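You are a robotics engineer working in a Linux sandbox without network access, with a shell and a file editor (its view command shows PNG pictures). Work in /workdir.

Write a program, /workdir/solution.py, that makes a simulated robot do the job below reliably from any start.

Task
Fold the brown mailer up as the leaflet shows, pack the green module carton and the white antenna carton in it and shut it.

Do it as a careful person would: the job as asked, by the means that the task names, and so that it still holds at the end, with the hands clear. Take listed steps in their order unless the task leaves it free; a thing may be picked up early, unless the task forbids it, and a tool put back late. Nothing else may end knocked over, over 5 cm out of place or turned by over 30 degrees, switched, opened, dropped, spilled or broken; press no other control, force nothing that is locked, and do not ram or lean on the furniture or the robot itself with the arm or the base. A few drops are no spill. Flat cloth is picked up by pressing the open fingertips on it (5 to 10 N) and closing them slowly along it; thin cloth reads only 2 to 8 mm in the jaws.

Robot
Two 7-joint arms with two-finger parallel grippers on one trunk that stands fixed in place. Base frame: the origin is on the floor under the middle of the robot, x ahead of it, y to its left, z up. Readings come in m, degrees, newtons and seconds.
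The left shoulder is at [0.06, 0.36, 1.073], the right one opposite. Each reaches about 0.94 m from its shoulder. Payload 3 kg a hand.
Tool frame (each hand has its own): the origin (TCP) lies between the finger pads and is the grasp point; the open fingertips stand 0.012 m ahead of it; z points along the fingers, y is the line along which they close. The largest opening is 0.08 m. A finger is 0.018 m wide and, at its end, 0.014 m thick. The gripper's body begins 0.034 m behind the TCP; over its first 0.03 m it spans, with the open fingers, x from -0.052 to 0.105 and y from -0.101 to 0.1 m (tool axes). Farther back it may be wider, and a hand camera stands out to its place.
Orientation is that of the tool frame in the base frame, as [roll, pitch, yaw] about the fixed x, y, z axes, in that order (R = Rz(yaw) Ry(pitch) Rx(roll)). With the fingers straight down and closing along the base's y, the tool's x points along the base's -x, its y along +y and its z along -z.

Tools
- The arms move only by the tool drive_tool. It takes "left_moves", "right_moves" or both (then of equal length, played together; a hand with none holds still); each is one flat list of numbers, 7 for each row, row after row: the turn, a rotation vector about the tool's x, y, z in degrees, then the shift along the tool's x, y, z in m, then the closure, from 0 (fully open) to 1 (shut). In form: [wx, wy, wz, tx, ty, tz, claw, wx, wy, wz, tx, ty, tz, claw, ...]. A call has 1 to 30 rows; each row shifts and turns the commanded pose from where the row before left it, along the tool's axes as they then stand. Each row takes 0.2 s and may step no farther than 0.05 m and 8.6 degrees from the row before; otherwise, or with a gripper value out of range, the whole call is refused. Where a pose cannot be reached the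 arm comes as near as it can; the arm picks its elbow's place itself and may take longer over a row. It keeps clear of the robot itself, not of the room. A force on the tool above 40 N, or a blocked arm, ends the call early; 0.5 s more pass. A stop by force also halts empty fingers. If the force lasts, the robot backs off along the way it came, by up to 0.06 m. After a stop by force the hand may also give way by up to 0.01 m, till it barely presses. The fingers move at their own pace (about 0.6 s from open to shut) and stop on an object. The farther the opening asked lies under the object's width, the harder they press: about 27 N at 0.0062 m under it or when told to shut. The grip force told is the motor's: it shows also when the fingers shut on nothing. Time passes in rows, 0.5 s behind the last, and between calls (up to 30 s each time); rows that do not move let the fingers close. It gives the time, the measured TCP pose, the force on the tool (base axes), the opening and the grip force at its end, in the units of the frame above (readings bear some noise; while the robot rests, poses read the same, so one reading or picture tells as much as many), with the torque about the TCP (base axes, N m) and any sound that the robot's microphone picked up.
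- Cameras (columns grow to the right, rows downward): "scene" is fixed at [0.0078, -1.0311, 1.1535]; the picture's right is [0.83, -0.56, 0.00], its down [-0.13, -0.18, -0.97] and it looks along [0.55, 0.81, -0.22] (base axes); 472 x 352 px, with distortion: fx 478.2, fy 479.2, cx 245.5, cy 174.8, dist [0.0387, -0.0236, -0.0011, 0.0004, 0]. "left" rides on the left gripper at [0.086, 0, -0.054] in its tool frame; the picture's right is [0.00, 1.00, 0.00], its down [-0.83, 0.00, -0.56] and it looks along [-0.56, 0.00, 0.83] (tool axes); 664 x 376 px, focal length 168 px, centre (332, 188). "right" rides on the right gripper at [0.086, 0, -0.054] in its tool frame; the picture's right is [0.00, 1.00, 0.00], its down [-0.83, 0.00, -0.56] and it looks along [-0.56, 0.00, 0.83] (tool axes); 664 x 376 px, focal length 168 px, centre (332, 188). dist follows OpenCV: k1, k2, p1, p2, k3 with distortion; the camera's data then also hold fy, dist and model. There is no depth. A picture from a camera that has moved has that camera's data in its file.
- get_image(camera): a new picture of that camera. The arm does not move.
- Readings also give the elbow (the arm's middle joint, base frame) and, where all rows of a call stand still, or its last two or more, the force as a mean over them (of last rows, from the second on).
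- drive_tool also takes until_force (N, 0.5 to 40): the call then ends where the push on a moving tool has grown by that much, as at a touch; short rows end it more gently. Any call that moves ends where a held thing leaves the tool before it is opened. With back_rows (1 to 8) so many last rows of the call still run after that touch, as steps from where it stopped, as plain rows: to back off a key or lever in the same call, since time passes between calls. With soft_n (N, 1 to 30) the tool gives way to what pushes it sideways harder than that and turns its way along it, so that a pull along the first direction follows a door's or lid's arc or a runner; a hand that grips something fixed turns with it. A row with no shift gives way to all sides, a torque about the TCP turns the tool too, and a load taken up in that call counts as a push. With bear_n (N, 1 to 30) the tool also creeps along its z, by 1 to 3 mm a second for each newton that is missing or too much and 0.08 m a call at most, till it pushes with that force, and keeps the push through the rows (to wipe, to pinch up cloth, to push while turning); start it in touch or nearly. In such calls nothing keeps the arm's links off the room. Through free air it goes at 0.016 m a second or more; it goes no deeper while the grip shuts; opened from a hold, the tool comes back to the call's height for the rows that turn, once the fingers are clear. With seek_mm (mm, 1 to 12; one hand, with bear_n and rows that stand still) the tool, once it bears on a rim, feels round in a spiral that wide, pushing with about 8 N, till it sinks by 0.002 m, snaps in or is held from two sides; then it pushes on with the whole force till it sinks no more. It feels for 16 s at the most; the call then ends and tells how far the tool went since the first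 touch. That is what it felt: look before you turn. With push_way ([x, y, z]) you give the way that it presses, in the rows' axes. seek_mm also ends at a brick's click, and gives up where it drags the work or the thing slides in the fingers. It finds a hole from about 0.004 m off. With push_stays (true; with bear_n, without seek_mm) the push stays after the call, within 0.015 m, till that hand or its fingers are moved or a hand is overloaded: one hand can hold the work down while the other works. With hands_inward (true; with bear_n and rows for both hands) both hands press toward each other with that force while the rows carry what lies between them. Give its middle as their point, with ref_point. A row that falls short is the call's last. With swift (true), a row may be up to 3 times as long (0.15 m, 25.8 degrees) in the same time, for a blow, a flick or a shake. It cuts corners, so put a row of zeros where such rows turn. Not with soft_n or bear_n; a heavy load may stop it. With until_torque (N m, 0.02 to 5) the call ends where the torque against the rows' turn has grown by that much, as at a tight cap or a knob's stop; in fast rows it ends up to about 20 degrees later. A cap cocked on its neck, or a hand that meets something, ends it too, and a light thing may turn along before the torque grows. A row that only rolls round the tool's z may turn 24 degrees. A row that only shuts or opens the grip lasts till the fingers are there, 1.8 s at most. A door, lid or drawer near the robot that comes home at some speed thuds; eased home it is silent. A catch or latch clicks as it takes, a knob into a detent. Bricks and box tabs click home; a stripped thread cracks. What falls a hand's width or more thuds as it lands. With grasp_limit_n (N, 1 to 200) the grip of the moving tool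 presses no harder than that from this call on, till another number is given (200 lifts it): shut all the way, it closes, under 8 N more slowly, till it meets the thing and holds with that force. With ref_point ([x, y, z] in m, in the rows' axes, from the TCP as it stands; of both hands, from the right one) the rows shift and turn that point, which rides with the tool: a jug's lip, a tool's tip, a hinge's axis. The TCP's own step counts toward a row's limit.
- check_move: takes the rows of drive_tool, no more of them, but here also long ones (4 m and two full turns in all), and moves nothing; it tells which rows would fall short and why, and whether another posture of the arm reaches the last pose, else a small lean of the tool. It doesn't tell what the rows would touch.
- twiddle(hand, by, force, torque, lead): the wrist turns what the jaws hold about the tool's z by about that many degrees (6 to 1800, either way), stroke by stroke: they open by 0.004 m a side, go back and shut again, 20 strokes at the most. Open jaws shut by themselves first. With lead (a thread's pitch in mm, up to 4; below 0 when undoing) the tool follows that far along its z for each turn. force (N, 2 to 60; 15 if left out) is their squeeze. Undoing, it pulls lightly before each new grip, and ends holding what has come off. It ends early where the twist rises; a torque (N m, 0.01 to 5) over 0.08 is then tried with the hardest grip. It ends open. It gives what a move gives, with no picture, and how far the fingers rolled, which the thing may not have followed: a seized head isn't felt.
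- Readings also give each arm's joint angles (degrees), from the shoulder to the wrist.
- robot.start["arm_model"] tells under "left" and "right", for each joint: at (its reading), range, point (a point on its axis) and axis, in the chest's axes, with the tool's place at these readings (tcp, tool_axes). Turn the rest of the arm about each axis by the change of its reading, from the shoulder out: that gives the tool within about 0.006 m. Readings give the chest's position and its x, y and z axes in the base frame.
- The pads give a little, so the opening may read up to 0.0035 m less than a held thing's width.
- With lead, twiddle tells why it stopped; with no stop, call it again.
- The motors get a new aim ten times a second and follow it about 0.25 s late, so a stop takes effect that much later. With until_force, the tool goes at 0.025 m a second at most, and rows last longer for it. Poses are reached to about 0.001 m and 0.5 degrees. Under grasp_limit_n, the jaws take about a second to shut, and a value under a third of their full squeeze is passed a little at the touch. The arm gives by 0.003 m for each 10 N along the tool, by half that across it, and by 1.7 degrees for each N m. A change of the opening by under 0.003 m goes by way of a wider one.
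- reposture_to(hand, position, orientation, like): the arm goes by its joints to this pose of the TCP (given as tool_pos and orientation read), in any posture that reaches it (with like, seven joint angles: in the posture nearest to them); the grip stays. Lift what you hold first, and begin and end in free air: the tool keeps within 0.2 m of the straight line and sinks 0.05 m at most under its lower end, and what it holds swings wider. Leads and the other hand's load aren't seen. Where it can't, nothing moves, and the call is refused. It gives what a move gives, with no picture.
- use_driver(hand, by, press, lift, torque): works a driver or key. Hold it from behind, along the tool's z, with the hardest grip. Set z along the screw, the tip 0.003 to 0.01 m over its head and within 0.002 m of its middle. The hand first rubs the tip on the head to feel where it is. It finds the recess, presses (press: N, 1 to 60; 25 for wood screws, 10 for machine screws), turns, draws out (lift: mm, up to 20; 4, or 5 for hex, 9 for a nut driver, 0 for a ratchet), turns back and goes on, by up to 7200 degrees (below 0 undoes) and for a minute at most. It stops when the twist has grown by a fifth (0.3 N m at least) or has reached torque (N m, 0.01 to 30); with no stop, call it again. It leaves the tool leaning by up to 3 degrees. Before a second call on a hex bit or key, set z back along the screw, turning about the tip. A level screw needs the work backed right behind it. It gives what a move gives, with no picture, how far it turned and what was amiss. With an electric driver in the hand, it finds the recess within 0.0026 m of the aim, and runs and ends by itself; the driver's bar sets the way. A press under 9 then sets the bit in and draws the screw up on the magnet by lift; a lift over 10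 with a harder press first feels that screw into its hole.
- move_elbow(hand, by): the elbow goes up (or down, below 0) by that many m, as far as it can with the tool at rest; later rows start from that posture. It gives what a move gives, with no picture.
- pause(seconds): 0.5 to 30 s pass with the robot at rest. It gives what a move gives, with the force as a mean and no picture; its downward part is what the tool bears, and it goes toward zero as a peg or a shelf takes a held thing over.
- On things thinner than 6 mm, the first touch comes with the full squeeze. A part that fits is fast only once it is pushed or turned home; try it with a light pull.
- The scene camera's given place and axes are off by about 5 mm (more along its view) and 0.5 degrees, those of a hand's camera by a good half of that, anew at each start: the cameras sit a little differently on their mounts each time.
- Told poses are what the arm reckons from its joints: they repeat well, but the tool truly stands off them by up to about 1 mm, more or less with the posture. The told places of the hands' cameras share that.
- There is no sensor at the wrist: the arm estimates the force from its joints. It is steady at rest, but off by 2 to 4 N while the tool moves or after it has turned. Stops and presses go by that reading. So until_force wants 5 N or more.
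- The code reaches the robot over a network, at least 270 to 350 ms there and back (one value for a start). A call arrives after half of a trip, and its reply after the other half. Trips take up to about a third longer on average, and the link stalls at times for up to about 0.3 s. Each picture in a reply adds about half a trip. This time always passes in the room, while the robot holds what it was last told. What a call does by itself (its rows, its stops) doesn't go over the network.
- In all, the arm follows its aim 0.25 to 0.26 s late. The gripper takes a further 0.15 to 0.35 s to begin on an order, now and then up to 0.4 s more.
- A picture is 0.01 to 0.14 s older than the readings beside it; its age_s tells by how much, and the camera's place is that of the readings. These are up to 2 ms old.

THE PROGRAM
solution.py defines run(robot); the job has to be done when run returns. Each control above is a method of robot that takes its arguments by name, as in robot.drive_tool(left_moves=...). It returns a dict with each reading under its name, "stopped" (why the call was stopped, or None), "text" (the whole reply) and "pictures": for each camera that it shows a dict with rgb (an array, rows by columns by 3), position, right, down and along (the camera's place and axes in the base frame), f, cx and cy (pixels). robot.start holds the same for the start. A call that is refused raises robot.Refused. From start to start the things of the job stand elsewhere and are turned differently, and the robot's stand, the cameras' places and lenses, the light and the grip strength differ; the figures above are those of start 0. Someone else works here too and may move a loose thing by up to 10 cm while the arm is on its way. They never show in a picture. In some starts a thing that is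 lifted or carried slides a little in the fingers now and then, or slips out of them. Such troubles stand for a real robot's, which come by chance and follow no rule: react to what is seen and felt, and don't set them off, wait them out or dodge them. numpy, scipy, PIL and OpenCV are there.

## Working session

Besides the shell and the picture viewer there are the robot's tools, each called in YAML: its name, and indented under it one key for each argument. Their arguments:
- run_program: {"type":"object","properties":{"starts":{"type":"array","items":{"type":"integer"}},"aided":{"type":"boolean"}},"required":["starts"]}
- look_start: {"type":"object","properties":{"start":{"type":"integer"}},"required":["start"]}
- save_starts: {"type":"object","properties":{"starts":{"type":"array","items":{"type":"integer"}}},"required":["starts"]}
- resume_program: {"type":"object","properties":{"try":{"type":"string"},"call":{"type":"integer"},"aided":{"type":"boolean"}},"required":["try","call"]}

Start 0 reads:
t: 0.0
left_tool_pos: [0.5581, 0.2102, 1.0213]
left_orientation: [180.0, 0.0, -179.8]
left_force: [0.0, 0.0, 0.0]
left_torque: [0.0, 0.0, 0.0]
left_grip_width: 0.0799
left_gripper_force: 0.0
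left_joint angles: [10.3, -1.4, 6.5, 128.0, 0.2, 53.4, 16.8]
left_elbow: [0.131, 0.338, 1.3911]
right_tool_pos: [0.4709, -0.7123, 0.9792]
right_orientation: [-179.9, 0.1, -180.0]
right_force: [0.0, 0.0, 0.0]
right_torque: [0.0, 0.0, 0.0]
right_grip_width: 0.0799
right_gripper_force: 0.1
right_joint angles: [-38.7, 5.3, -2.0, 126.5, 0.2, 48.1, -40.8]
right_elbow: [0.1449, -0.4319, 1.3801]
chest position: [0.0001, 0.0001, 1.073]
chest axes: [[1.0, 0.0004, 0.0], [-0.0004, 1.0, 0.0], [0.0, 0.0, 1.0]]
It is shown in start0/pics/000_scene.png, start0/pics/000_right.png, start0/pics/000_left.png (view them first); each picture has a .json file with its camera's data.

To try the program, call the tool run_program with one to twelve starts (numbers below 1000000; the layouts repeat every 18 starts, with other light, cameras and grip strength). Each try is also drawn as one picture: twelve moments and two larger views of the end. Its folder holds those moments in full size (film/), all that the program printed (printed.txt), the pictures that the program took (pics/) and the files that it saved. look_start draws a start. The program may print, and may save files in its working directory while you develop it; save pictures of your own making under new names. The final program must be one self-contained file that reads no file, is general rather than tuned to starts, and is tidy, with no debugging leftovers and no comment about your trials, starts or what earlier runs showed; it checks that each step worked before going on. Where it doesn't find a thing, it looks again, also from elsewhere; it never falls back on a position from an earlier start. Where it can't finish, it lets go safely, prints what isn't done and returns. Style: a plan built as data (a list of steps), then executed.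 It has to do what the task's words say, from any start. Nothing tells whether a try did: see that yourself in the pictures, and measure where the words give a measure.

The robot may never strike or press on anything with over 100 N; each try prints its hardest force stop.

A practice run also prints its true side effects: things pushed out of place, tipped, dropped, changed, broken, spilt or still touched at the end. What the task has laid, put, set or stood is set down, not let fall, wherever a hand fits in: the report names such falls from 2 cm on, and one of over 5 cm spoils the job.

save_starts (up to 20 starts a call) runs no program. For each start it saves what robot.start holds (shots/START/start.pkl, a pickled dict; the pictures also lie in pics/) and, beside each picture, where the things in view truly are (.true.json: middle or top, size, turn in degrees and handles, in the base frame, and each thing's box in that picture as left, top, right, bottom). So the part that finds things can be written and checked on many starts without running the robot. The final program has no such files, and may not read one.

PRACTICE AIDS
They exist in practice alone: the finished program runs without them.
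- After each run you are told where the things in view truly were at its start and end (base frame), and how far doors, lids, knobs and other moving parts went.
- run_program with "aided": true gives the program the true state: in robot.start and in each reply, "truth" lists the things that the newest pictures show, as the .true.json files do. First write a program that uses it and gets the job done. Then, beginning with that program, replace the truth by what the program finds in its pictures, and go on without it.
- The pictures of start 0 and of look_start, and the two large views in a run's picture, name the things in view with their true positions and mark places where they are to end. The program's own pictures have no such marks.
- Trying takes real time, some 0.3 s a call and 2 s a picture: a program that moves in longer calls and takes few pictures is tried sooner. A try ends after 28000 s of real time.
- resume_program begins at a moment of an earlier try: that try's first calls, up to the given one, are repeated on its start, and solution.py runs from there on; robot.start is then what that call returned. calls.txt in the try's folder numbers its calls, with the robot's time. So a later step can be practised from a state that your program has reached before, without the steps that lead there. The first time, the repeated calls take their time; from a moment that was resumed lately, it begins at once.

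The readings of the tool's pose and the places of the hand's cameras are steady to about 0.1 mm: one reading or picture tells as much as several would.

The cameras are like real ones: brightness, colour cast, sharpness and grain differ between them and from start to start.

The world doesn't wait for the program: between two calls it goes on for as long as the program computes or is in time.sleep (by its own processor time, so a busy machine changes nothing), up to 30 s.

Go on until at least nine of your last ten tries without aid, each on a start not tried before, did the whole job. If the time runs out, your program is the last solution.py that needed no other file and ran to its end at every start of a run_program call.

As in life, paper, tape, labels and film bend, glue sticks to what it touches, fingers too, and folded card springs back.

```bash
cd /workdir; ls -laR . | head -50; cat start0/pics/*.json; nproc; free -g; python3 -c "import cv2, scipy, numpy; print(cv2.__version__, scipy.__version__, numpy.__version__)"
```

```text
.:
total 16
drwxr-xr-x  4 agent agent 4096 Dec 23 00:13 .
drwxr-xr-x 22 root  root  4096 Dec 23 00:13 ..
drwxr-xr-x  2 agent agent 4096 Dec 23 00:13 pics
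drwxr-xr-x  3 agent agent 4096 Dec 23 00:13 start0

./pics:
total 8
drwxr-xr-x 2 agent agent 4096 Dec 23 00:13 .
drwxr-xr-x 4 agent agent 4096 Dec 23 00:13 ..

./start0:
total 12
drwxr-xr-x 3 agent agent 4096 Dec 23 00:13 .
drwxr-xr-x 4 agent agent 4096 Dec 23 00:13 ..
drwxr-xr-x 2 agent agent 4096 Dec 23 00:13 pics

./start0/pics:
total 996
drwxr-xr-x 2 agent agent   4096 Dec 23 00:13 .
drwxr-xr-x 3 agent agent   4096 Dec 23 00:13 ..
-rw-r--r-- 1 agent agent    195 Jan  1  1970 000_left.json
-rw-r--r-- 1 agent agent 316464 Jan  1  1970 000_left.png
-rw-r--r-- 1 agent agent    198 Jan  1  1970 000_right.json
-rw-r--r-- 1 agent agent 381098 Jan  1  1970 000_right.png
-rw-r--r-- 1 agent agent    276 Jan  1  1970 000_scene.json
-rw-r--r-- 1 agent agent 292558 Jan  1  1970 000_scene.png
{"position": [0.4715, 0.2105, 1.0757], "right": [-0.0037, 1.0, 0.0004], "down": [0.8272, 0.0028, 0.5619], "along": [0.5619, 0.0024, -0.8272], "f": 168.3, "cx": 332.0, "cy": 188.0, "age_s": 0.048}{"position": [0.3844, -0.7123, 1.0334], "right": [-0.0006, 1.0, -0.0011], "down": [0.8261, 0.0011, 0.5634], "along": [0.5634, -0.0006, -0.8261], "f": 168.3, "cx": 332.0, "cy": 188.0, "age_s": 0.034}{"position": [0.0078, -1.0311, 1.1535], "right": [0.827, -0.5622, 0.0], "down": [-0.1254, -0.1844, -0.9748], "along": [0.5481, 0.8062, -0.223], "f": 478.2, "cx": 245.5, "cy": 174.8, "fy": 479.2, "dist": [0.0387, -0.0236, -0.0011, 0.0004, 0], "model": "radial", "age_s": 0.081}2
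               total        used        free      shared  buff/cache   available
Mem:               3           0           3           0           0           3
Swap:              0           0           0
4.12.0 1.16.1 2.3.5
```

View /workdir/start0/pics/000_scene.png

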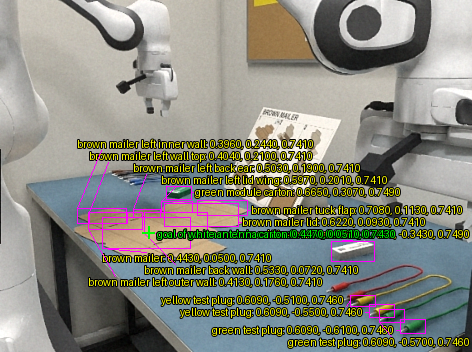

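View /workdir/start0/pics/000_right.png

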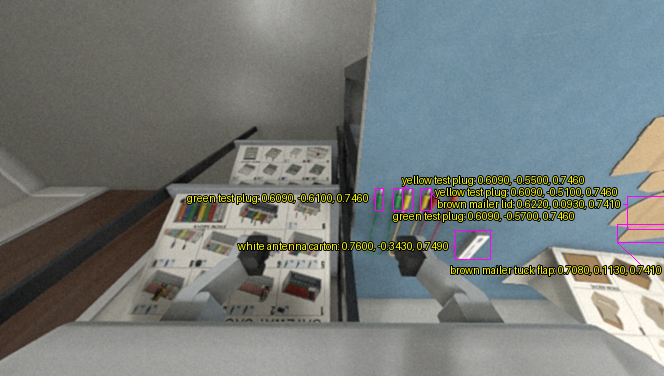

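View /workdir/start0/pics/000_left.png

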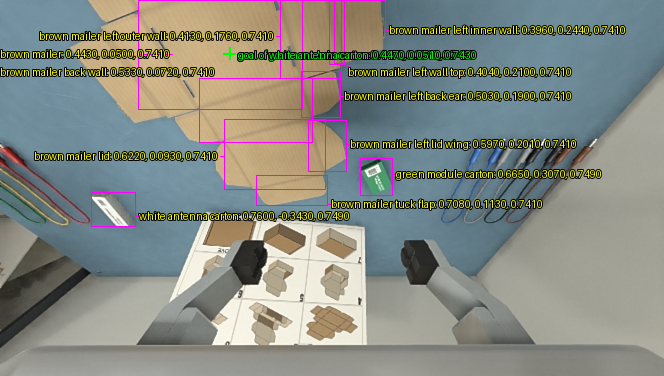

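save_starts:
  starts: [0,1,2,3,4,5,6,7,8,9,10,11,12,13,14,15,16,17]

```text
shots/0: start.pkl, pics/000_scene.true.json, pics/000_right.true.json, pics/000_left.true.json
shots/1: start.pkl, pics/000_scene.true.json, pics/000_right.true.json, pics/000_left.true.json
shots/2: start.pkl, pics/000_scene.true.json, pics/000_right.true.json, pics/000_left.true.json
shots/3: start.pkl, pics/000_scene.true.json, pics/000_right.true.json, pics/000_left.true.json
shots/4: start.pkl, pics/000_scene.true.json, pics/000_right.true.json, pics/000_left.true.json
shots/5: start.pkl, pics/000_scene.true.json, pics/000_right.true.json, pics/000_left.true.json
shots/6: start.pkl, pics/000_scene.true.json, pics/000_right.true.json, pics/000_left.true.json
shots/7: start.pkl, pics/000_scene.true.json, pics/000_right.true.json, pics/000_left.true.json
shots/8: start.pkl, pics/000_scene.true.json, pics/000_right.true.json, pics/000_left.true.json
shots/9: start.pkl, pics/000_scene.true.json, pics/000_right.true.json, pics/000_left.true.json
shots/10: start.pkl, pics/000_scene.true.json, pics/000_right.true.json, pics/000_left.true.json
shots/11: start.pkl, pics/000_scene.true.json, pics/000_right.true.json, pics/000_left.true.json
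shots/12: start.pkl, pics/000_scene.true.json, pics/000_right.true.json, pics/000_left.true.json
shots/13: start.pkl, pics/000_scene.true.json, pics/000_right.true.json, pics/000_left.true.json
shots/14: start.pkl, pics/000_scene.true.json, pics/000_right.true.json, pics/000_left.true.json
shots/15: start.pkl, pics/000_scene.true.json, pics/000_right.true.json, pics/000_left.true.json
shots/16: start.pkl, pics/000_scene.true.json, pics/000_right.true.json, pics/000_left.true.json
shots/17: start.pkl, pics/000_scene.true.json, pics/000_right.true.json, pics/000_left.true.json
```

```bash
cd /workdir; ls -R shots/0; cat shots/0/pics/000_left.true.json; echo; python3 -c "
import pickle
d=pickle.load(open('shots/0/start.pkl','rb'))
for k,v in d.items():
    if k=='pictures':
        for c,p in v.items(): print(c,{kk:(vv.shape if kk=='rgb' else vv) for kk,vv in p.items()})
    else: print(k,':',v)
"
```

```text
shots/0:
pics
start.pkl

shots/0/pics:
000_left.json
000_left.png
000_left.true.json
000_right.json
000_right.png
000_right.true.json
000_scene.json
000_scene.png
000_scene.true.json
{"time_s": 0.0, "things": [{"name": "brown mailer", "centre": [0.443, 0.05, 0.741], "size": [0.196, 0.123, 0.003], "yaw": -77.0, "tilt": 0, "foot_top_z": [0.74, 0.743], "box": [138, 0, 302, 109]}, {"name": "green module carton", "centre": [0.665, 0.307, 0.749], "size": [0.072, 0.046, 0.018], "yaw": -151.0, "tilt": 0, "foot_top_z": [0.74, 0.758], "box": [360, 158, 392, 195]}, {"name": "brown mailer inside", "top": [0.447, 0.051, 0.743], "size": [0.152, 0.096], "yaw": -77.0}, {"name": "white antenna carton", "centre": [0.76, -0.343, 0.749], "size": [0.096, 0.03, 0.018], "yaw": 175.0, "tilt": 0, "foot_top_z": [0.74, 0.758], "box": [91, 192, 135, 226]}, {"name": "brown mailer left lid wing",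 "centre": [0.597, 0.201, 0.741], "handles": [[0.605, 0.226, 0.741]], "moves": "turns", "axis": [0.97, 0.23, 0.0], "pivot": [0.6, 0.177, 0.741], "now": 0.0, "shut_open": [90.0, 0.0], "box": [308, 120, 346, 171]}, {"name": "brown mailer left back ear", "centre": [0.503, 0.19, 0.741], "handles": [[0.495, 0.211, 0.741]], "moves": "turns", "axis": [0.97, 0.23, 0.0], "pivot": [0.512, 0.164, 0.741], "now": 0.0, "shut_open": [90.0, 0.0], "box": [301, 71, 340, 117]}, {"name": "green test plug", "centre": [0.609, -0.61, 0.746], "size": [0.012, 0.012, 0.058], "yaw": 90.0, "tilt": 90, "foot_top_z": [0.74, 0.752]}, {"name": "green test plug", "centre": [0.609, -0.57, 0.746], "size": [0.012, 0.012, 0.058], "yaw": 90.0, "tilt": 90, "foot_top_z": [0.74, 0.752]}, {"name": "brown mailer lid", "centre": [0.622, 0.093, 0.741], "moves": "turns", "axis": [0.23, -0.97, 0.0], "pivot": [0.564, 0.079, 0.741], "now": -0.0, "shut_open": [90.0, 0.0], "box": [224, 119, 325, 189]}, {"name": "brown mailer back wall", "centre": [0.533, 0.072, 0.741], "moves": "turns", "axis": [0.23, -0.97, 0.0], "pivot": [0.503, 0.064, 0.741], "now": -0.0, "shut_open": [90.0, 0.0], "box": [199, 78, 312, 142]}, {"name": "brown mailer left outer wall", "centre": [0.413, 0.176, 0.741], "moves": "turns", "axis": [0.97, 0.23, 0.0], "pivot": [0.42, 0.146, 0.741], "now": 0.0, "shut_open": [90.0, 0.0], "box": [280, 0, 341, 78]}, {"name": "yellow test plug", "centre": [0.609, -0.55, 0.746], "size": [0.012, 0.012, 0.058], "yaw": 90.0, "tilt": 90, "foot_top_z": [0.74, 0.752]}, {"name": "brown mailer left wall top", "centre": [0.404, 0.21, 0.741], "moves": "turns", "axis": [0.97, 0.23, 0.0], "pivot": [0.405, 0.207, 0.741], "now": 0.0, "shut_open": [90.0, 0.0], "box": [329, 0, 344, 64]}, {"name": "brown mailer left inner wall", "centre":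 [0.396, 0.244, 0.741], "handles": [[0.391, 0.266, 0.741]], "moves": "turns", "axis": [0.97, 0.23, 0.0], "pivot": [0.404, 0.214, 0.741], "now": 0.0, "shut_open": [90.0, 0.0], "box": [334, 0, 385, 63]}, {"name": "brown mailer tuck flap", "centre": [0.708, 0.113, 0.741], "handles": [[0.727, 0.118, 0.741]], "moves": "turns", "axis": [0.23, -0.97, 0.0], "pivot": [0.68, 0.107, 0.741], "now": -0.0, "shut_open": [90.0, 0.0], "box": [256, 175, 327, 205]}, {"name": "yellow test plug", "centre": [0.609, -0.51, 0.746], "size": [0.012, 0.012, 0.058], "yaw": 90.0, "tilt": 90, "foot_top_z": [0.74, 0.752]}]}
stopped : None
text : t: 0.0
left_tool_pos: [0.5581, 0.2102, 1.0213]
left_orientation: [180.0, 0.0, -179.8]
left_force: [0.0, 0.0, 0.0]
left_torque: [0.0, 0.0, 0.0]
left_grip_width: 0.0799
left_gripper_force: 0.0
left_joint angles: [10.3, -1.4, 6.5, 128.0, 0.2, 53.4, 16.8]
left_elbow: [0.131, 0.338, 1.3911]
right_tool_pos: [0.4709, -0.7123, 0.9792]
right_orientation: [-179.9, 0.1, -180.0]
right_force: [0.0, 0.0, 0.0]
right_torque: [0.0, 0.0, 0.0]
right_grip_width: 0.0799
right_gripper_force: 0.1
right_joint angles: [-38.7, 5.3, -2.0, 126.5, 0.2, 48.1, -40.8]
right_elbow: [0.1449, -0.4319, 1.3801]
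chest position: [0.0001, 0.0001, 1.073]
chest axes: [[1.0, 0.0004, 0.0], [-0.0004, 1.0, 0.0], [0.0, 0.0, 1.0]]
t : 0.0
left_tool_pos : [0.5581, 0.2102, 1.0213]
left_orientation : [180.0, 0.0, -179.8]
left_force : [0.0, 0.0, 0.0]
left_torque : [0.0, 0.0, 0.0]
left_grip_width : 0.0799
left_gripper_force : 0.0
left_joint angles : [10.3, -1.4, 6.5, 128.0, 0.2, 53.4, 16.8]
left_elbow : [0.131, 0.338, 1.3911]
right_tool_pos : [0.4709, -0.7123, 0.9792]
right_orientation : [-179.9, 0.1, -180.0]
right_force : [0.0, 0.0, 0.0]
right_torque : [0.0, 0.0, 0.0]
right_grip_width : 0.0799
right_gripper_force : 0.1
right_joint angles : [-38.7, 5.3, -2.0, 126.5, 0.2, 48.1, -40.8]
right_elbow : [0.1449, -0.4319, 1.3801]
chest position : [0.0001, 0.0001, 1.073]
chest axes : [[1.0, 0.0004, 0.0], [-0.0004, 1.0, 0.0], [0.0, 0.0, 1.0]]
scene {'position': array([ 0.0078, -1.0311,  1.1535]), 'right': array([ 0.827 , -0.5622,  0.    ]), 'down': array([-0.1254, -0.1844, -0.9748]), 'along': array([ 0.5481,  0.8062, -0.223 ]), 'f': 478.2, 'cx': 245.5, 'cy': 174.8, 'fy': 479.2, 'dist': array([ 0.0387, -0.0236, -0.0011,  0.0004,  0.    ]), 'model': 'radial', 'age_s': 0.081, 'rgb': (352, 472, 3)}
right {'position': array([ 0.3844, -0.7123,  1.0334]), 'right': array([-6.0e-04,  1.0e+00, -1.1e-03]), 'down': array([0.8261, 0.0011, 0.5634]), 'along': array([ 5.634e-01, -6.000e-04, -8.261e-01]), 'f': 168.3, 'cx': 332.0, 'cy': 188.0, 'age_s': 0.034, 'rgb': (376, 664, 3)}
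left {'position': array([0.4715, 0.2105, 1.0757]), 'right': array([-3.7e-03,  1.0e+00,  4.0e-04]), 'down': array([0.8272, 0.0028, 0.5619]), 'along': array([ 0.5619,  0.0024, -0.8272]), 'f': 168.3, 'cx': 332.0, 'cy': 188.0, 'age_s': 0.048, 'rgb': (376, 664, 3)}
arm_model : {'left': {'at': [10.26, -1.39, 6.48, 127.97, 0.23, 53.41, 16.75], 'range': [[-164.0, 164.0], [-99.0, 99.0], [-164.0, 164.0], [6.0, 174.0], [-164.0, 164.0], [-33.0, 179.0], [-209.0, 119.0]], 'point': [[0.06, 0.36, 0.0], [0.06, 0.36, 0.0], [0.0524, 0.3614, 0.3159], [0.1314, 0.3376, 0.3179], [0.4739, 0.2351, 0.1553], [0.4739, 0.2351, 0.1553], [0.5582, 0.2099, 0.0483]], 'axis': [[0.0, 0.0, -1.0], [0.178, 0.984, 0.0], [0.0239, -0.0043, -0.9997], [0.2879, 0.9577, 0.0027], [-0.7694, 0.2296, 0.596], [0.2857, 0.9583, -0.0004], [0.0001, 0.0004, 1.0]], 'slides': [False, False, False, False, False, False, False], 'tcp': [0.5582, 0.2099, -0.0517], 'tool_axes': [[-1.0, -0.0027, 0.0001], [-0.0027, 1.0, -0.0004], [-0.0001, -0.0004, -1.0]]}, 'right': {'at': [-38.7, 5.26, -1.95, 126.5, 0.2, 48.11, -40.75], 'range': [[-164.0, 164.0], [-99.0, 99.0], [-164.0, 164.0], [6.0, 174.0], [-164.0, 164.0], [-33.0, 179.0], [-209.0, 119.0]], 'point': [[0.06, -0.36, 0.0], [0.06, -0.36, 0.0], [0.0826, -0.3781, 0.3147], [0.1449, -0.4316, 0.3071], [0.4036, -0.6545, 0.1129], [0.4036, -0.6545, 0.1129], [0.4704, -0.7122, 0.0061]], 'axis': [[0.0, 0.0, 1.0], [0.6253, 0.7804, 0.0], [0.0715, -0.0573, 0.9958], [0.6514, 0.7587, -0.0031], [0.5647, -0.4875, -0.6659], [0.6532, 0.7572, -0.0005], [0.0015, -0.0019, -1.0]], 'slides': [False, False, False, False, False, False, False], 'tcp': [0.4705, -0.7124, -0.0939], 'tool_axes': [[-1.0, 0.0005, -0.0015], [0.0005, 1.0, -0.0019], [0.0015, -0.0019, -1.0]]}}
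```

```bash
cd /workdir; cat > summ.py <<'E'
import json,glob,pickle
for s in range(18):
    T={}
    for f in glob.glob(f'shots/{s}/pics/*.true.json'):
        for t in json.load(open(f))['things']:
            T[t['name']+str(t.get('centre','')) if 'mailer' not in t['name'] and 'carton' not in t['name'] else t['name']]=t
    d=pickle.load(open(f'shots/{s}/start.pkl','rb'))
    print('==',s,d['left_tool_pos'],d['right_tool_pos'],d['chest position'],d['pictures']['scene']['position'])
    for n in ['brown mailer','green module carton','white antenna carton']:
        t=T.get(n)
        if t: print('  ',n,t['centre'],t['size'],t['yaw'])
    print('  ',T.get('brown mailer inside'))
    print('   others',[ (k) for k in T if 'mailer' not in k and k not in ('green module carton','white antenna carton')])
    print('   parts',[k[13:] for k in T if 'mailer' in k])
E
python3 summ.py
python3 -c "
from PIL import Image
ims=[Image.open(f'shots/{s}/pics/000_scene.png') for s in range(18)]
W,H=ims[0].size
M=Image.new('RGB',(W*3,H*3))
for i in range(9): M.paste(ims[i],((i%3)*W,(i//3)*H))
M.save('pics/m1.png')
ims=[Image.open(f'shots/{s}/pics/000_left.png').rotate(180) for s in range(18)]
W,H=ims[0].size
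M=Image.new('RGB',(W*3,H*3))
for i in range(9): M.paste(ims[i],((i%3)*W,(i//3)*H))
M.save('pics/m2.png')
"
```

```text
== 0 [0.5581, 0.2102, 1.0213] [0.4709, -0.7123, 0.9792] [0.0001, 0.0001, 1.073] [ 0.0078 -1.0311  1.1535]
   brown mailer [0.443, 0.05, 0.741] [0.196, 0.123, 0.003] -77.0
   green module carton [0.665, 0.307, 0.749] [0.072, 0.046, 0.018] -151.0
   white antenna carton [0.76, -0.343, 0.749] [0.096, 0.03, 0.018] 175.0
   {'name': 'brown mailer inside', 'top': [0.447, 0.051, 0.743], 'size': [0.152, 0.096], 'yaw': -77.0}
   others ['green test plug[0.609, -0.61, 0.746]', 'green test plug[0.609, -0.57, 0.746]', 'yellow test plug[0.609, -0.55, 0.746]', 'yellow test plug[0.609, -0.51, 0.746]']
   parts ['', 'inside', 'left lid wing', 'left back ear', 'lid', 'back wall', 'left outer wall', 'left wall top', 'left inner wall', 'tuck flap']
== 1 [0.678, 0.1459, 1.0257] [0.5432, -0.3075, 0.9956] [0.0, 0.0, 1.073] [ 0.026  -0.7992  1.0848]
   brown mailer [0.418, -0.086, 0.741] [0.196, 0.123, 0.003] -128.0
   green module carton [0.541, 0.238, 0.749] [0.072, 0.046, 0.018] -109.0
   white antenna carton [0.549, -0.38, 0.749] [0.096, 0.03, 0.018] -175.0
   {'name': 'brown mailer inside', 'top': [0.421, -0.088, 0.743], 'size': [0.152, 0.096], 'yaw': -128.0}
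   others ['red test plug[0.559, -0.5, 0.746]', 'red test plug[0.559, -0.54, 0.746]']
   parts ['', 'inside', 'right lid wing', 't', 'tuck flap', 'lid', 'right back ear', 'back wall', 'left inner wall', 'left lid wing', 'left wall top', 'right outer wall']
== 2 [0.5365, 0.2141, 1.0195] [0.5165, -0.239, 0.9901] [0.0001, -0.0, 1.073] [ 0.1342 -0.7128  1.1544]
   brown mailer [0.489, -0.091, 0.741] [0.196, 0.123, 0.003] -81.0
   green module carton [0.684, 0.345, 0.749] [0.072, 0.046, 0.018] 178.0
   white antenna carton [0.594, -0.328, 0.749] [0.096, 0.03, 0.018] -107.0
   {'name': 'brown mailer inside', 'top': [0.493, -0.091, 0.743], 'size': [0.152, 0.096], 'yaw': -81.0}
   others []
   parts ['', 'inside', 'right wall top', 'right outer wall', 'right inner wall', 'right back ear', 'right front ear', 'back wall', 'front wall', 'left inner wall', 'right lid wing', 'left wall top', 'left back ear', 'left outer wall']
== 3 [0.5906, 0.3109, 1.0018] [0.5953, -0.2475, 1.0386] [-0.0002, -0.0001, 1.0731] [ 0.1181 -0.7585  1.0882]
   brown mailer [0.592, -0.002, 0.741] [0.196, 0.123, 0.003] 101.0
   green module carton [0.584, 0.344, 0.749] [0.072, 0.046, 0.018] 135.0
   white antenna carton [0.583, -0.358, 0.749] [0.096, 0.03, 0.018] 163.0
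   {'name': 'brown mailer inside', 'top': [0.588, -0.003, 0.743], 'size': [0.152, 0.096], 'yaw': 101.0}
   others ['blue test plug[0.659, 0.455, 0.746]', 'blue test plug[0.659, 0.495, 0.746]', 'grey test plug[0.659, 0.515, 0.746]']
   parts ['', 'inside', 'right inner wall', 'right wall top', 'left inner wall', 'left wall top', 'right outer wall', 'left outer wall', 'right front ear', 'left back ear', 'left front ear']
== 4 [0.3361, 0.6761, 0.9883] [0.636, -0.1763, 1.073] [-0.0001, 0.0, 1.073] [ 0.2805 -0.674   1.3271]
   brown mailer [0.577, 0.027, 0.741] [0.196, 0.123, 0.003] -69.0
   green module carton [0.687, 0.487, 0.749] [0.072, 0.046, 0.018] 143.0
   white antenna carton [0.8, -0.237, 0.749] [0.096, 0.03, 0.018] 121.0
   {'name': 'brown mailer inside', 'top': [0.581, 0.028, 0.743], 'size': [0.152, 0.096], 'yaw': -69.0}
   others ['red test plug[0.709, -0.4, 0.746]', 'red test plug[0.709, -0.44, 0.746]', 'yellow test plug[0.709, -0.46, 0.746]']
   parts ['', 'inside', 'right inner wall', 'right wall top', 'right outer wall', 'right front ear', 'right back ear', 'front wall', 'right lid wing', 'back wall', 'lid']
== 5 [0.5091, 0.1463, 1.0755] [0.5586, -0.2469, 1.0525] [0.0001, -0.0, 1.073] [ 0.2297 -0.7479  1.2558]
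   brown mailer [0.501, -0.032, 0.741] [0.196, 0.123, 0.003] -55.0
   green module carton [0.547, 0.277, 0.749] [0.072, 0.046, 0.018] 129.0
   white antenna carton [0.629, -0.326, 0.749] [0.096, 0.03, 0.018] -32.0
   {'name': 'brown mailer inside', 'top': [0.504, -0.029, 0.743], 'size': [0.152, 0.096], 'yaw': -55.0}
   others []
   parts ['', 'inside', 'right inner wall', 'right front ear', 'right wall top', 'right outer wall', 'left back ear', 'left lid wing', 'left outer wall', 'left wall top', 'left inner wall', 'back wall', 'right back ear', 'lid']
== 6 [0.5809, 0.2054, 1.0788] [0.4892, -0.2123, 1.0678] [-0.0002, -0.0, 1.073] [ 0.0706 -1.1067  1.1633]
   brown mailer [0.65, -0.063, 0.741] [0.196, 0.123, 0.003] 161.0
   green module carton [0.745, 0.304, 0.749] [0.072, 0.046, 0.018] 111.0
   white antenna carton [0.713, -0.39, 0.749] [0.096, 0.03, 0.018] 102.0
   {'name': 'brown mailer inside', 'top': [0.648, -0.067, 0.743], 'size': [0.152, 0.096], 'yaw': 161.0}
   others []
   parts ['', 'inside', 'right lid wing', 'lid', 'right back ear', 'tuck flap', 'back wall', 'right front ear', 'right outer wall', 'right wall top', 'left lid wing', 'right inner wall', 'front wall', 'left back ear']
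== 7 [0.5455, 0.2635, 1.0241] [0.4495, -0.7361, 0.9818] [0.0001, 0.0, 1.0731] [ 0.5593 -1.1579  1.2496]
   brown mailer [0.639, -0.016, 0.741] [0.196, 0.123, 0.003] 59.0
   green module carton [0.729, 0.291, 0.749] [0.072, 0.046, 0.018] 126.0
   white antenna carton [0.777, -0.305, 0.749] [0.096, 0.03, 0.018] -127.0
   {'name': 'brown mailer inside', 'top': [0.635, -0.014, 0.743], 'size': [0.152, 0.096], 'yaw': 59.0}
   others ['blue test plug[0.709, 0.405, 0.746]', 'green test plug[0.709, -0.71, 0.746]', 'green test plug[0.709, -0.67, 0.746]', 'yellow test plug[0.709, -0.65, 0.746]']
   parts ['', 'inside', 'right lid wing', 'right back ear', 'lid', 'tuck flap', 'right inner wall', 'right wall top', 'right outer wall', 'back wall']
== 8 [0.545, 0.2426, 1.0576] [0.5006, -0.2131, 1.0455] [-0.0001, -0.0001, 1.0729] [ 0.1423 -0.6835  1.0934]
   brown mailer [0.656, -0.016, 0.741] [0.196, 0.123, 0.003] 48.0
   green module carton [0.647, 0.475, 0.749] [0.072, 0.046, 0.018] -102.0
   white antenna carton [0.671, -0.29, 0.749] [0.096, 0.03, 0.018] -129.0
   {'name': 'brown mailer inside', 'top': [0.653, -0.014, 0.743], 'size': [0.152, 0.096], 'yaw': 48.0}
   others ['red test plug[0.659, -0.4, 0.746]']
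   parts ['', 'inside', 'left inner wall', 'left wall top', 'right lid wing', 'left outer wall', 'tuck flap', 'left front ear', 'lid', 'left back ear', 'right back ear', 'back wall', 'left lid wing']
== 9 [0.5576, 0.1733, 1.078] [0.5517, -0.2642, 0.9859] [-0.0001, -0.0001, 1.0729] [-1.0152 -1.5369  1.2885]
   brown mailer [0.63, -0.004, 0.741] [0.196, 0.123, 0.003] 91.0
   green module carton [0.492, 0.286, 0.749] [0.072, 0.046, 0.018] -90.0
   white antenna carton [0.707, -0.391, 0.749] [0.096, 0.03, 0.018] 34.0
   {'name': 'brown mailer inside', 'top': [0.626, -0.004, 0.743], 'size': [0.152, 0.096], 'yaw': 91.0}
   others []
   parts ['', 'inside', 'left inner wall', 'left wall top', 'left back ear', 'left outer wall', 'left lid wing', 'left front ear', 'right back ear', 'right wall top', 'right inner wall', 'right outer wall', 'back wall', 'right lid wing']
== 10 [0.5701, 0.3181, 1.0822] [0.4978, -0.172, 0.9934] [0.0, 0.0, 1.0731] [ 0.1702 -0.7491  1.0985]
   brown mailer [0.549, 0.049, 0.741] [0.196, 0.123, 0.003] -82.0
   green module carton [0.723, 0.378, 0.749] [0.072, 0.046, 0.018] -56.0
   white antenna carton [0.593, -0.333, 0.749] [0.096, 0.03, 0.018] 87.0
   {'name': 'brown mailer inside', 'top': [0.553, 0.049, 0.743], 'size': [0.152, 0.096], 'yaw': -82.0}
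   others ['blue test plug[0.659, 0.455, 0.746]']
   parts ['', 'inside', 'right inner wall', 'right front ear', 'right wall top', 'right outer wall', 'right back ear', 'front wall', 'left inner wall', 'left wall top', 'left outer wall', 'left back ear', 'back wall']
== 11 [0.5129, 0.2979, 0.9824] [0.481, -0.0641, 1.0332] [0.0002, 0.0, 1.073] [ 0.2617 -0.6965  1.1944]
   brown mailer [0.557, 0.126, 0.741] [0.196, 0.123, 0.003] -152.0
   green module carton [0.462, 0.331, 0.749] [0.072, 0.046, 0.018] 138.0
   white antenna carton [0.419, -0.148, 0.749] [0.096, 0.03, 0.018] -172.0
   {'name': 'brown mailer inside', 'top': [0.559, 0.122, 0.743], 'size': [0.152, 0.096], 'yaw': -152.0}
   others ['blue test plug[0.609, 0.505, 0.746]']
   parts ['', 'inside', 'front wall', 'left front ear', 'right back ear', 'right lid wing', 'right front ear', 'left outer wall', 'right wall top', 'right outer wall', 'left wall top', 'right inner wall', 'back wall']
== 12 [0.5442, 0.1145, 1.0317] [0.5624, -0.3751, 1.0221] [-0.0, 0.0001, 1.0732] [ 0.0181 -0.7189  1.2602]
   brown mailer [0.55, -0.053, 0.741] [0.196, 0.123, 0.003] 142.0
   green module carton [0.514, 0.259, 0.749] [0.072, 0.046, 0.018] 121.0
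   white antenna carton [0.465, -0.386, 0.749] [0.096, 0.03, 0.018] -27.0
   {'name': 'brown mailer inside', 'top': [0.548, -0.056, 0.743], 'size': [0.152, 0.096], 'yaw': 142.0}
   others ['red test plug[0.609, -0.5, 0.746]', 'red test plug[0.609, -0.54, 0.746]', 'yellow test plug[0.609, -0.56, 0.746]']
   parts ['', 'inside', 'right front ear', 'left lid wing', 'front wall', 'right outer wall', 'right wall top', 'right inner wall', 'left back ear', 'tuck flap', 'lid']
== 13 [0.4378, 0.2807, 0.9827] [0.6413, -0.1284, 0.9934] [-0.0001, 0.0, 1.0731] [ 0.3908 -0.6669  1.1896]
   brown mailer [0.489, 0.06, 0.741] [0.196, 0.123, 0.003] -98.0
   green module carton [0.573, 0.392, 0.749] [0.072, 0.046, 0.018] -149.0
   white antenna carton [0.643, -0.159, 0.749] [0.096, 0.03, 0.018] 165.0
   {'name': 'brown mailer inside', 'top': [0.493, 0.059, 0.743], 'size': [0.152, 0.096], 'yaw': -98.0}
   others []
   parts ['', 'inside', 'left inner wall', 'left front ear', 'right lid wing', 'left wall top', 'left outer wall', 'right back ear', 'lid', 'right wall top', 'right inner wall', 'right outer wall', 'left back ear', 'back wall']
== 14 [0.5271, 0.4075, 0.9815] [0.6529, -0.1379, 1.0735] [0.0001, -0.0001, 1.073] [ 0.1104 -0.9346  1.3602]
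   brown mailer [0.566, 0.126, 0.741] [0.196, 0.123, 0.003] 57.0
   green module carton [0.509, 0.427, 0.749] [0.072, 0.046, 0.018] 52.0
   white antenna carton [0.394, -0.137, 0.749] [0.096, 0.03, 0.018] -97.0
   {'name': 'brown mailer inside', 'top': [0.563, 0.128, 0.743], 'size': [0.152, 0.096], 'yaw': 57.0}
   others ['blue test plug[0.559, 0.555, 0.746]', 'blue test plug[0.559, 0.595, 0.746]', 'grey test plug[0.559, 0.615, 0.746]', 'blue test lead[0.68, 0.575, 0.743]']
   parts ['', 'inside', 'right lid wing', 'right back ear', 'right inner wall', 'right wall top', 'right outer wall', 'lid', 'tuck flap', 'back wall']
== 15 [0.4756, 0.2226, 1.0518] [0.5266, -0.181, 1.0075] [-0.0, -0.0001, 1.073] [ 0.0954 -0.6524  1.1493]
   brown mailer [0.538, 0.004, 0.741] [0.196, 0.123, 0.003] -70.0
   green module carton [0.604, 0.268, 0.749] [0.072, 0.046, 0.018] 74.0
   white antenna carton [0.815, -0.248, 0.749] [0.096, 0.03, 0.018] -87.0
   {'name': 'brown mailer inside', 'top': [0.542, 0.006, 0.743], 'size': [0.152, 0.096], 'yaw': -70.0}
   others []
   parts ['', 'inside', 'right front ear', 'right wall top', 'right inner wall', 'right outer wall', 'left inner wall', 'front wall', 'left wall top', 'right back ear', 'left outer wall', 'left back ear', 'left front ear', 'back wall']
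== 16 [0.5472, 0.3088, 0.9883] [0.656, -0.2232, 1.0398] [-0.0002, 0.0001, 1.0729] [ 0.1423 -0.7286  1.265 ]
   brown mailer [0.526, 0.043, 0.741] [0.196, 0.123, 0.003] -133.0
   green module carton [0.733, 0.329, 0.749] [0.072, 0.046, 0.018] -116.0
   white antenna carton [0.637, -0.385, 0.749] [0.096, 0.03, 0.018] -20.0
   {'name': 'brown mailer inside', 'top': [0.529, 0.04, 0.743], 'size': [0.152, 0.096], 'yaw': -133.0}
   others ['blue test plug[0.659, 0.455, 0.746]', 'blue test plug[0.659, 0.495, 0.746]', 'grey test plug[0.659, 0.515, 0.746]']
   parts ['', 'inside', 'left front ear', 'left inner wall', 'left wall top', 'left outer wall', 'right lid wing', 'tuck flap', 'lid', 'front wall', 'right back ear']
== 17 [0.4535, 0.2678, 1.0295] [0.5524, -0.2443, 1.0632] [0.0002, 0.0002, 1.0729] [ 0.0711 -0.6371  1.0993]
   brown mailer [0.553, 0.015, 0.741] [0.196, 0.123, 0.003] -115.0
   green module carton [0.656, 0.349, 0.749] [0.072, 0.046, 0.018] 47.0
   white antenna carton [0.557, -0.29, 0.749] [0.096, 0.03, 0.018] -49.0
   {'name': 'brown mailer inside', 'top': [0.557, 0.014, 0.743], 'size': [0.152, 0.096], 'yaw': -115.0}
   others []
   parts ['', 'inside', 'left front ear', 'right inner wall', 'right back ear', 'right wall top', 'left inner wall', 'left wall top', 'left outer wall', 'right lid wing', 'right outer wall', 'front wall', 'right front ear', 'back wall']
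```

View /workdir/pics/m1.png

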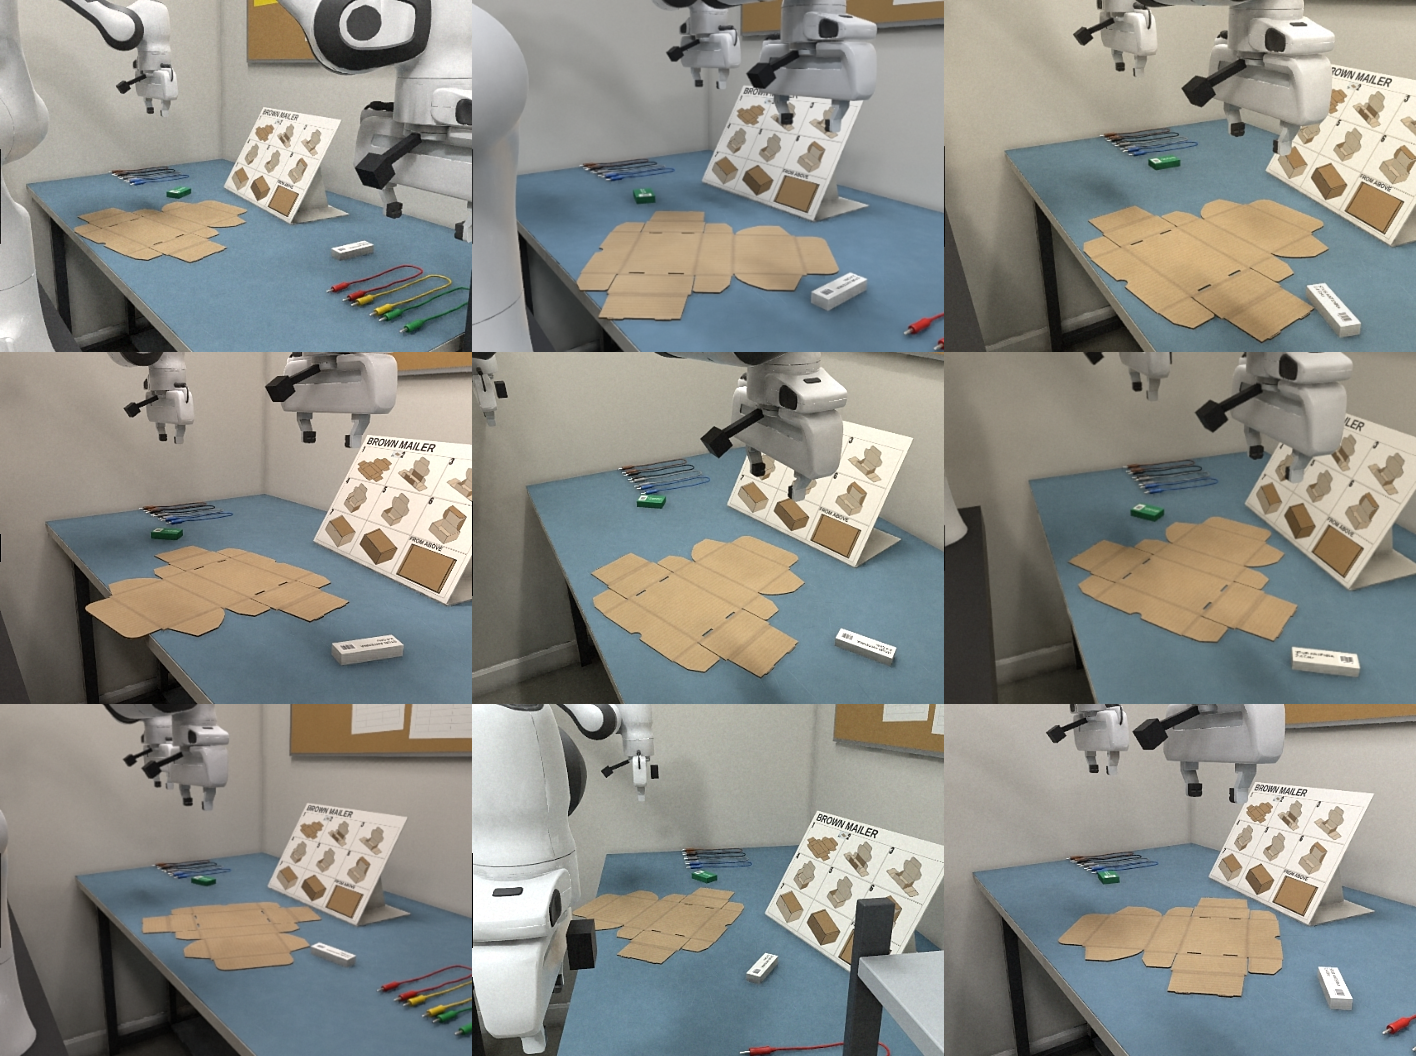

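View /workdir/pics/m2.png

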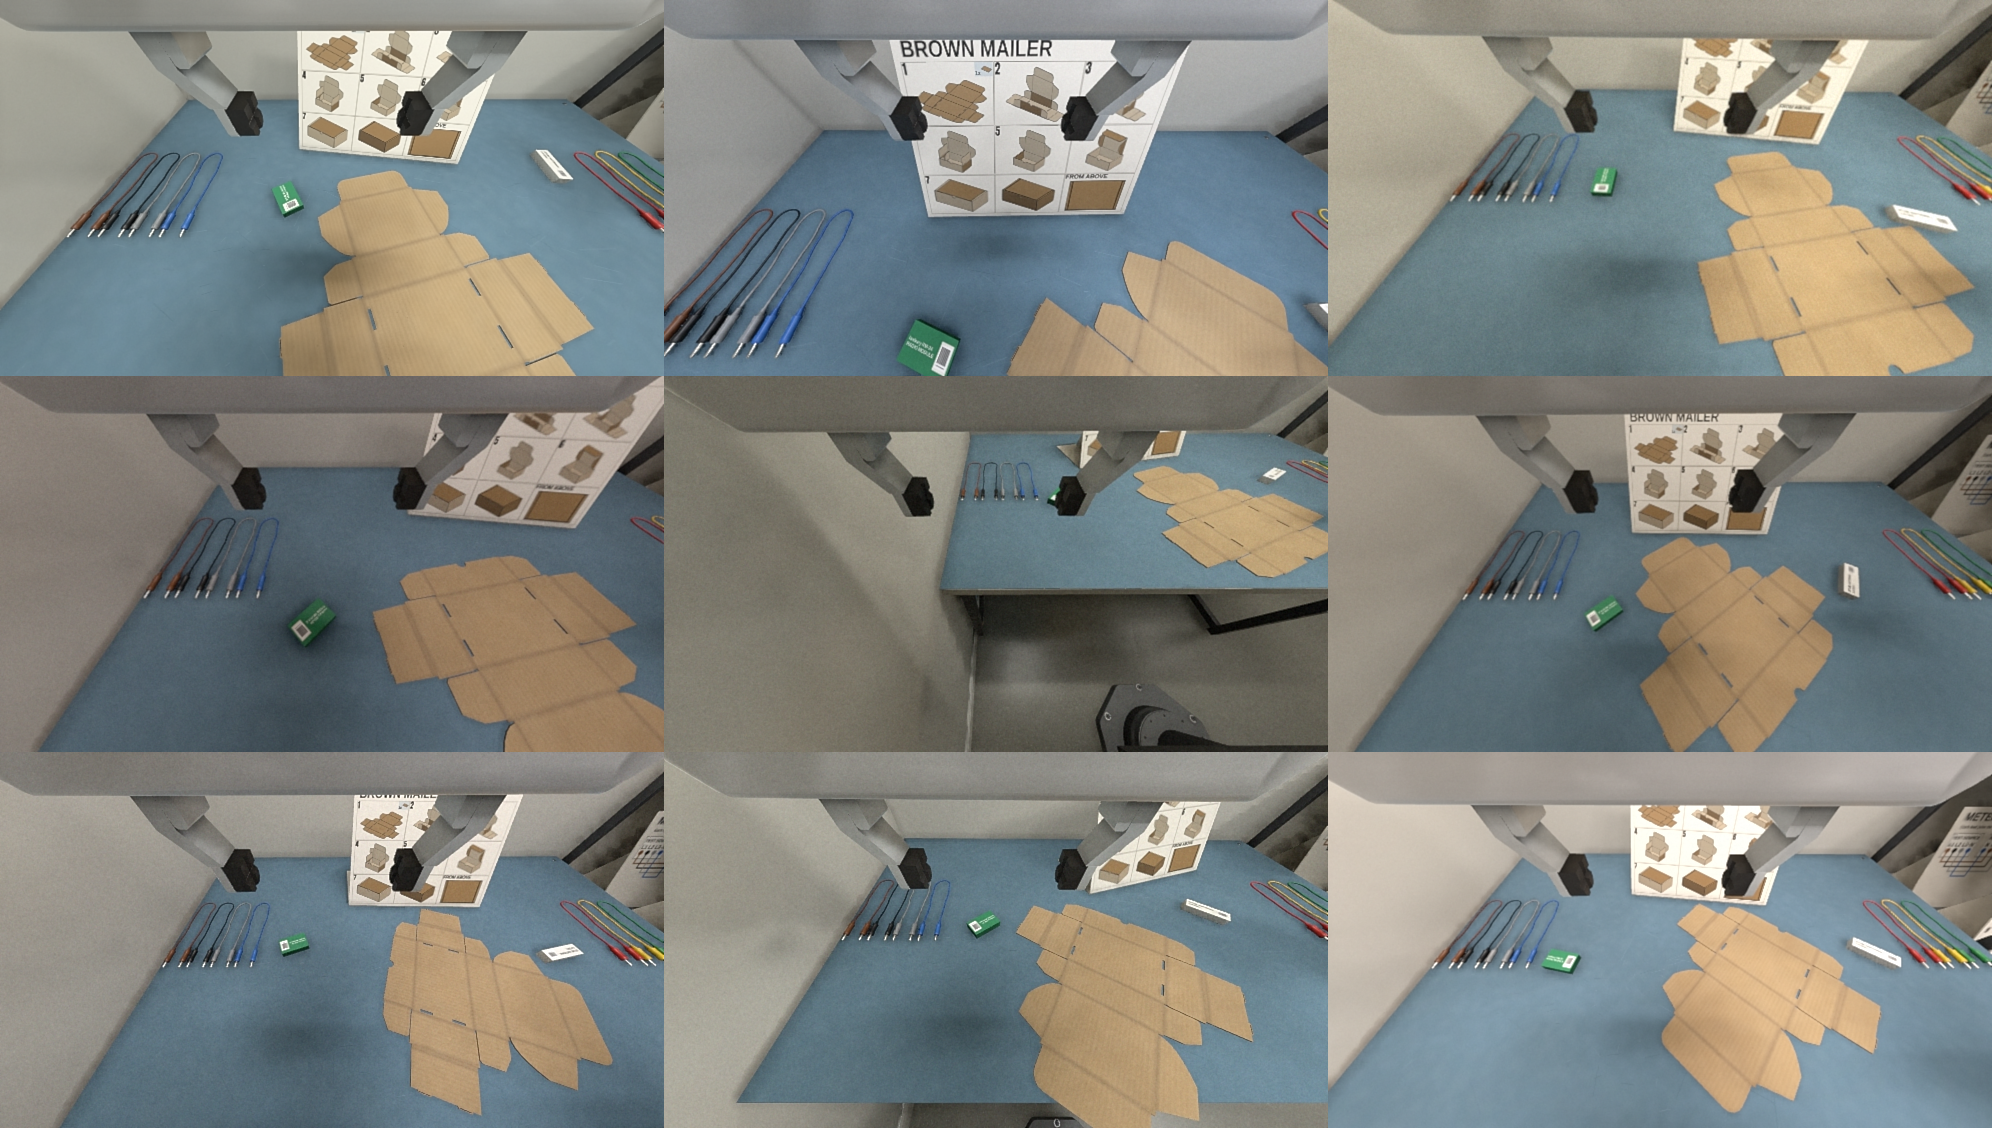

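```bash
cd /workdir; mkdir -p dev; cat > dev/lib0.py <<'E'
import numpy as np, cv2, json, os
from scipy.spatial.transform import Rotation as Rot
def Rm(o): return Rot.from_euler('xyz',o,degrees=True).as_matrix()
def rx(a): return Rot.from_euler('x',a,degrees=True).as_matrix()
def ry(a): return Rot.from_euler('y',a,degrees=True).as_matrix()
def rz(a): return Rot.from_euler('z',a,degrees=True).as_matrix()
DOWN=np.diag([-1.,1,-1])
class Bot:
    def __init__(s,robot):
        s.r=robot; s.last=robot.start; s.claw={'left':0.,'right':0.}
    def pose(s,h): return np.array(s.last[h+'_tool_pos']),Rm(s.last[h+'_orientation'])
    def go(s,h,p,R,claw=None,step=0.04,**kw):
        if claw is not None: s.claw[h]=claw
        p0,R0=s.pose(h); p=np.array(p,float)
        rv=Rot.from_matrix(R0.T@R).as_rotvec()
        n=int(max(1,np.ceil(np.linalg.norm(p-p0)/step),np.ceil(np.degrees(np.linalg.norm(rv))/8)))
        rows=[]
        for i in range(n):
            Ri=R0@Rot.from_rotvec(rv*i/n).as_matrix()
            rows+=list(np.degrees(rv)/n)+list(Ri.T@(p-p0)/n)+[s.claw[h]]
        s.last=s.r.drive_tool(**{h+'_moves':[float(x) for x in rows]},**kw)
        q,Q=s.pose(h)
        print(h,'go',p.round(4),'err',(q-p).round(4),np.degrees(Rot.from_matrix(Q.T@R).magnitude()).round(2),s.last['stopped'],s.last[h+'_force'])
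        return s.last
E
cat dev/lib0.py > solution.py; cat >> solution.py <<'E'
def run(robot):
    print(os.getcwd())
    b=Bot(robot)
    r=b.go('left',[0.72,0.12,1.08],DOWN)
    print(r['text']); print(r.keys(), r['pictures'].keys())
    r=robot.get_image(camera='left'); print(r.keys(), r['text'])
    b.go('left',[0.80,0.12,1.13],ry(-50)@DOWN)
    robot.get_image(camera='left')
    b.go('left',[0.80,0.12,1.05],ry(-50)@DOWN)
    robot.get_image(camera='left')
    b.go('left',[0.80,0.12,0.95],ry(-40)@DOWN)
    robot.get_image(camera='left')
    b.go('left',[0.55,0.07,1.0],ry(10)@DOWN)
    r=robot.get_image(camera='left')
    json.dump(r['truth'],open('truth.json','w'))
    b.go('left',[0.5,0.06,0.9],ry(10)@DOWN)
    r=robot.get_image(camera='left')
    b.go('left',[0.68,0.1,0.87],ry(10)@DOWN)
    r=robot.get_image(camera='left')
E
```

```text
(no output)
```

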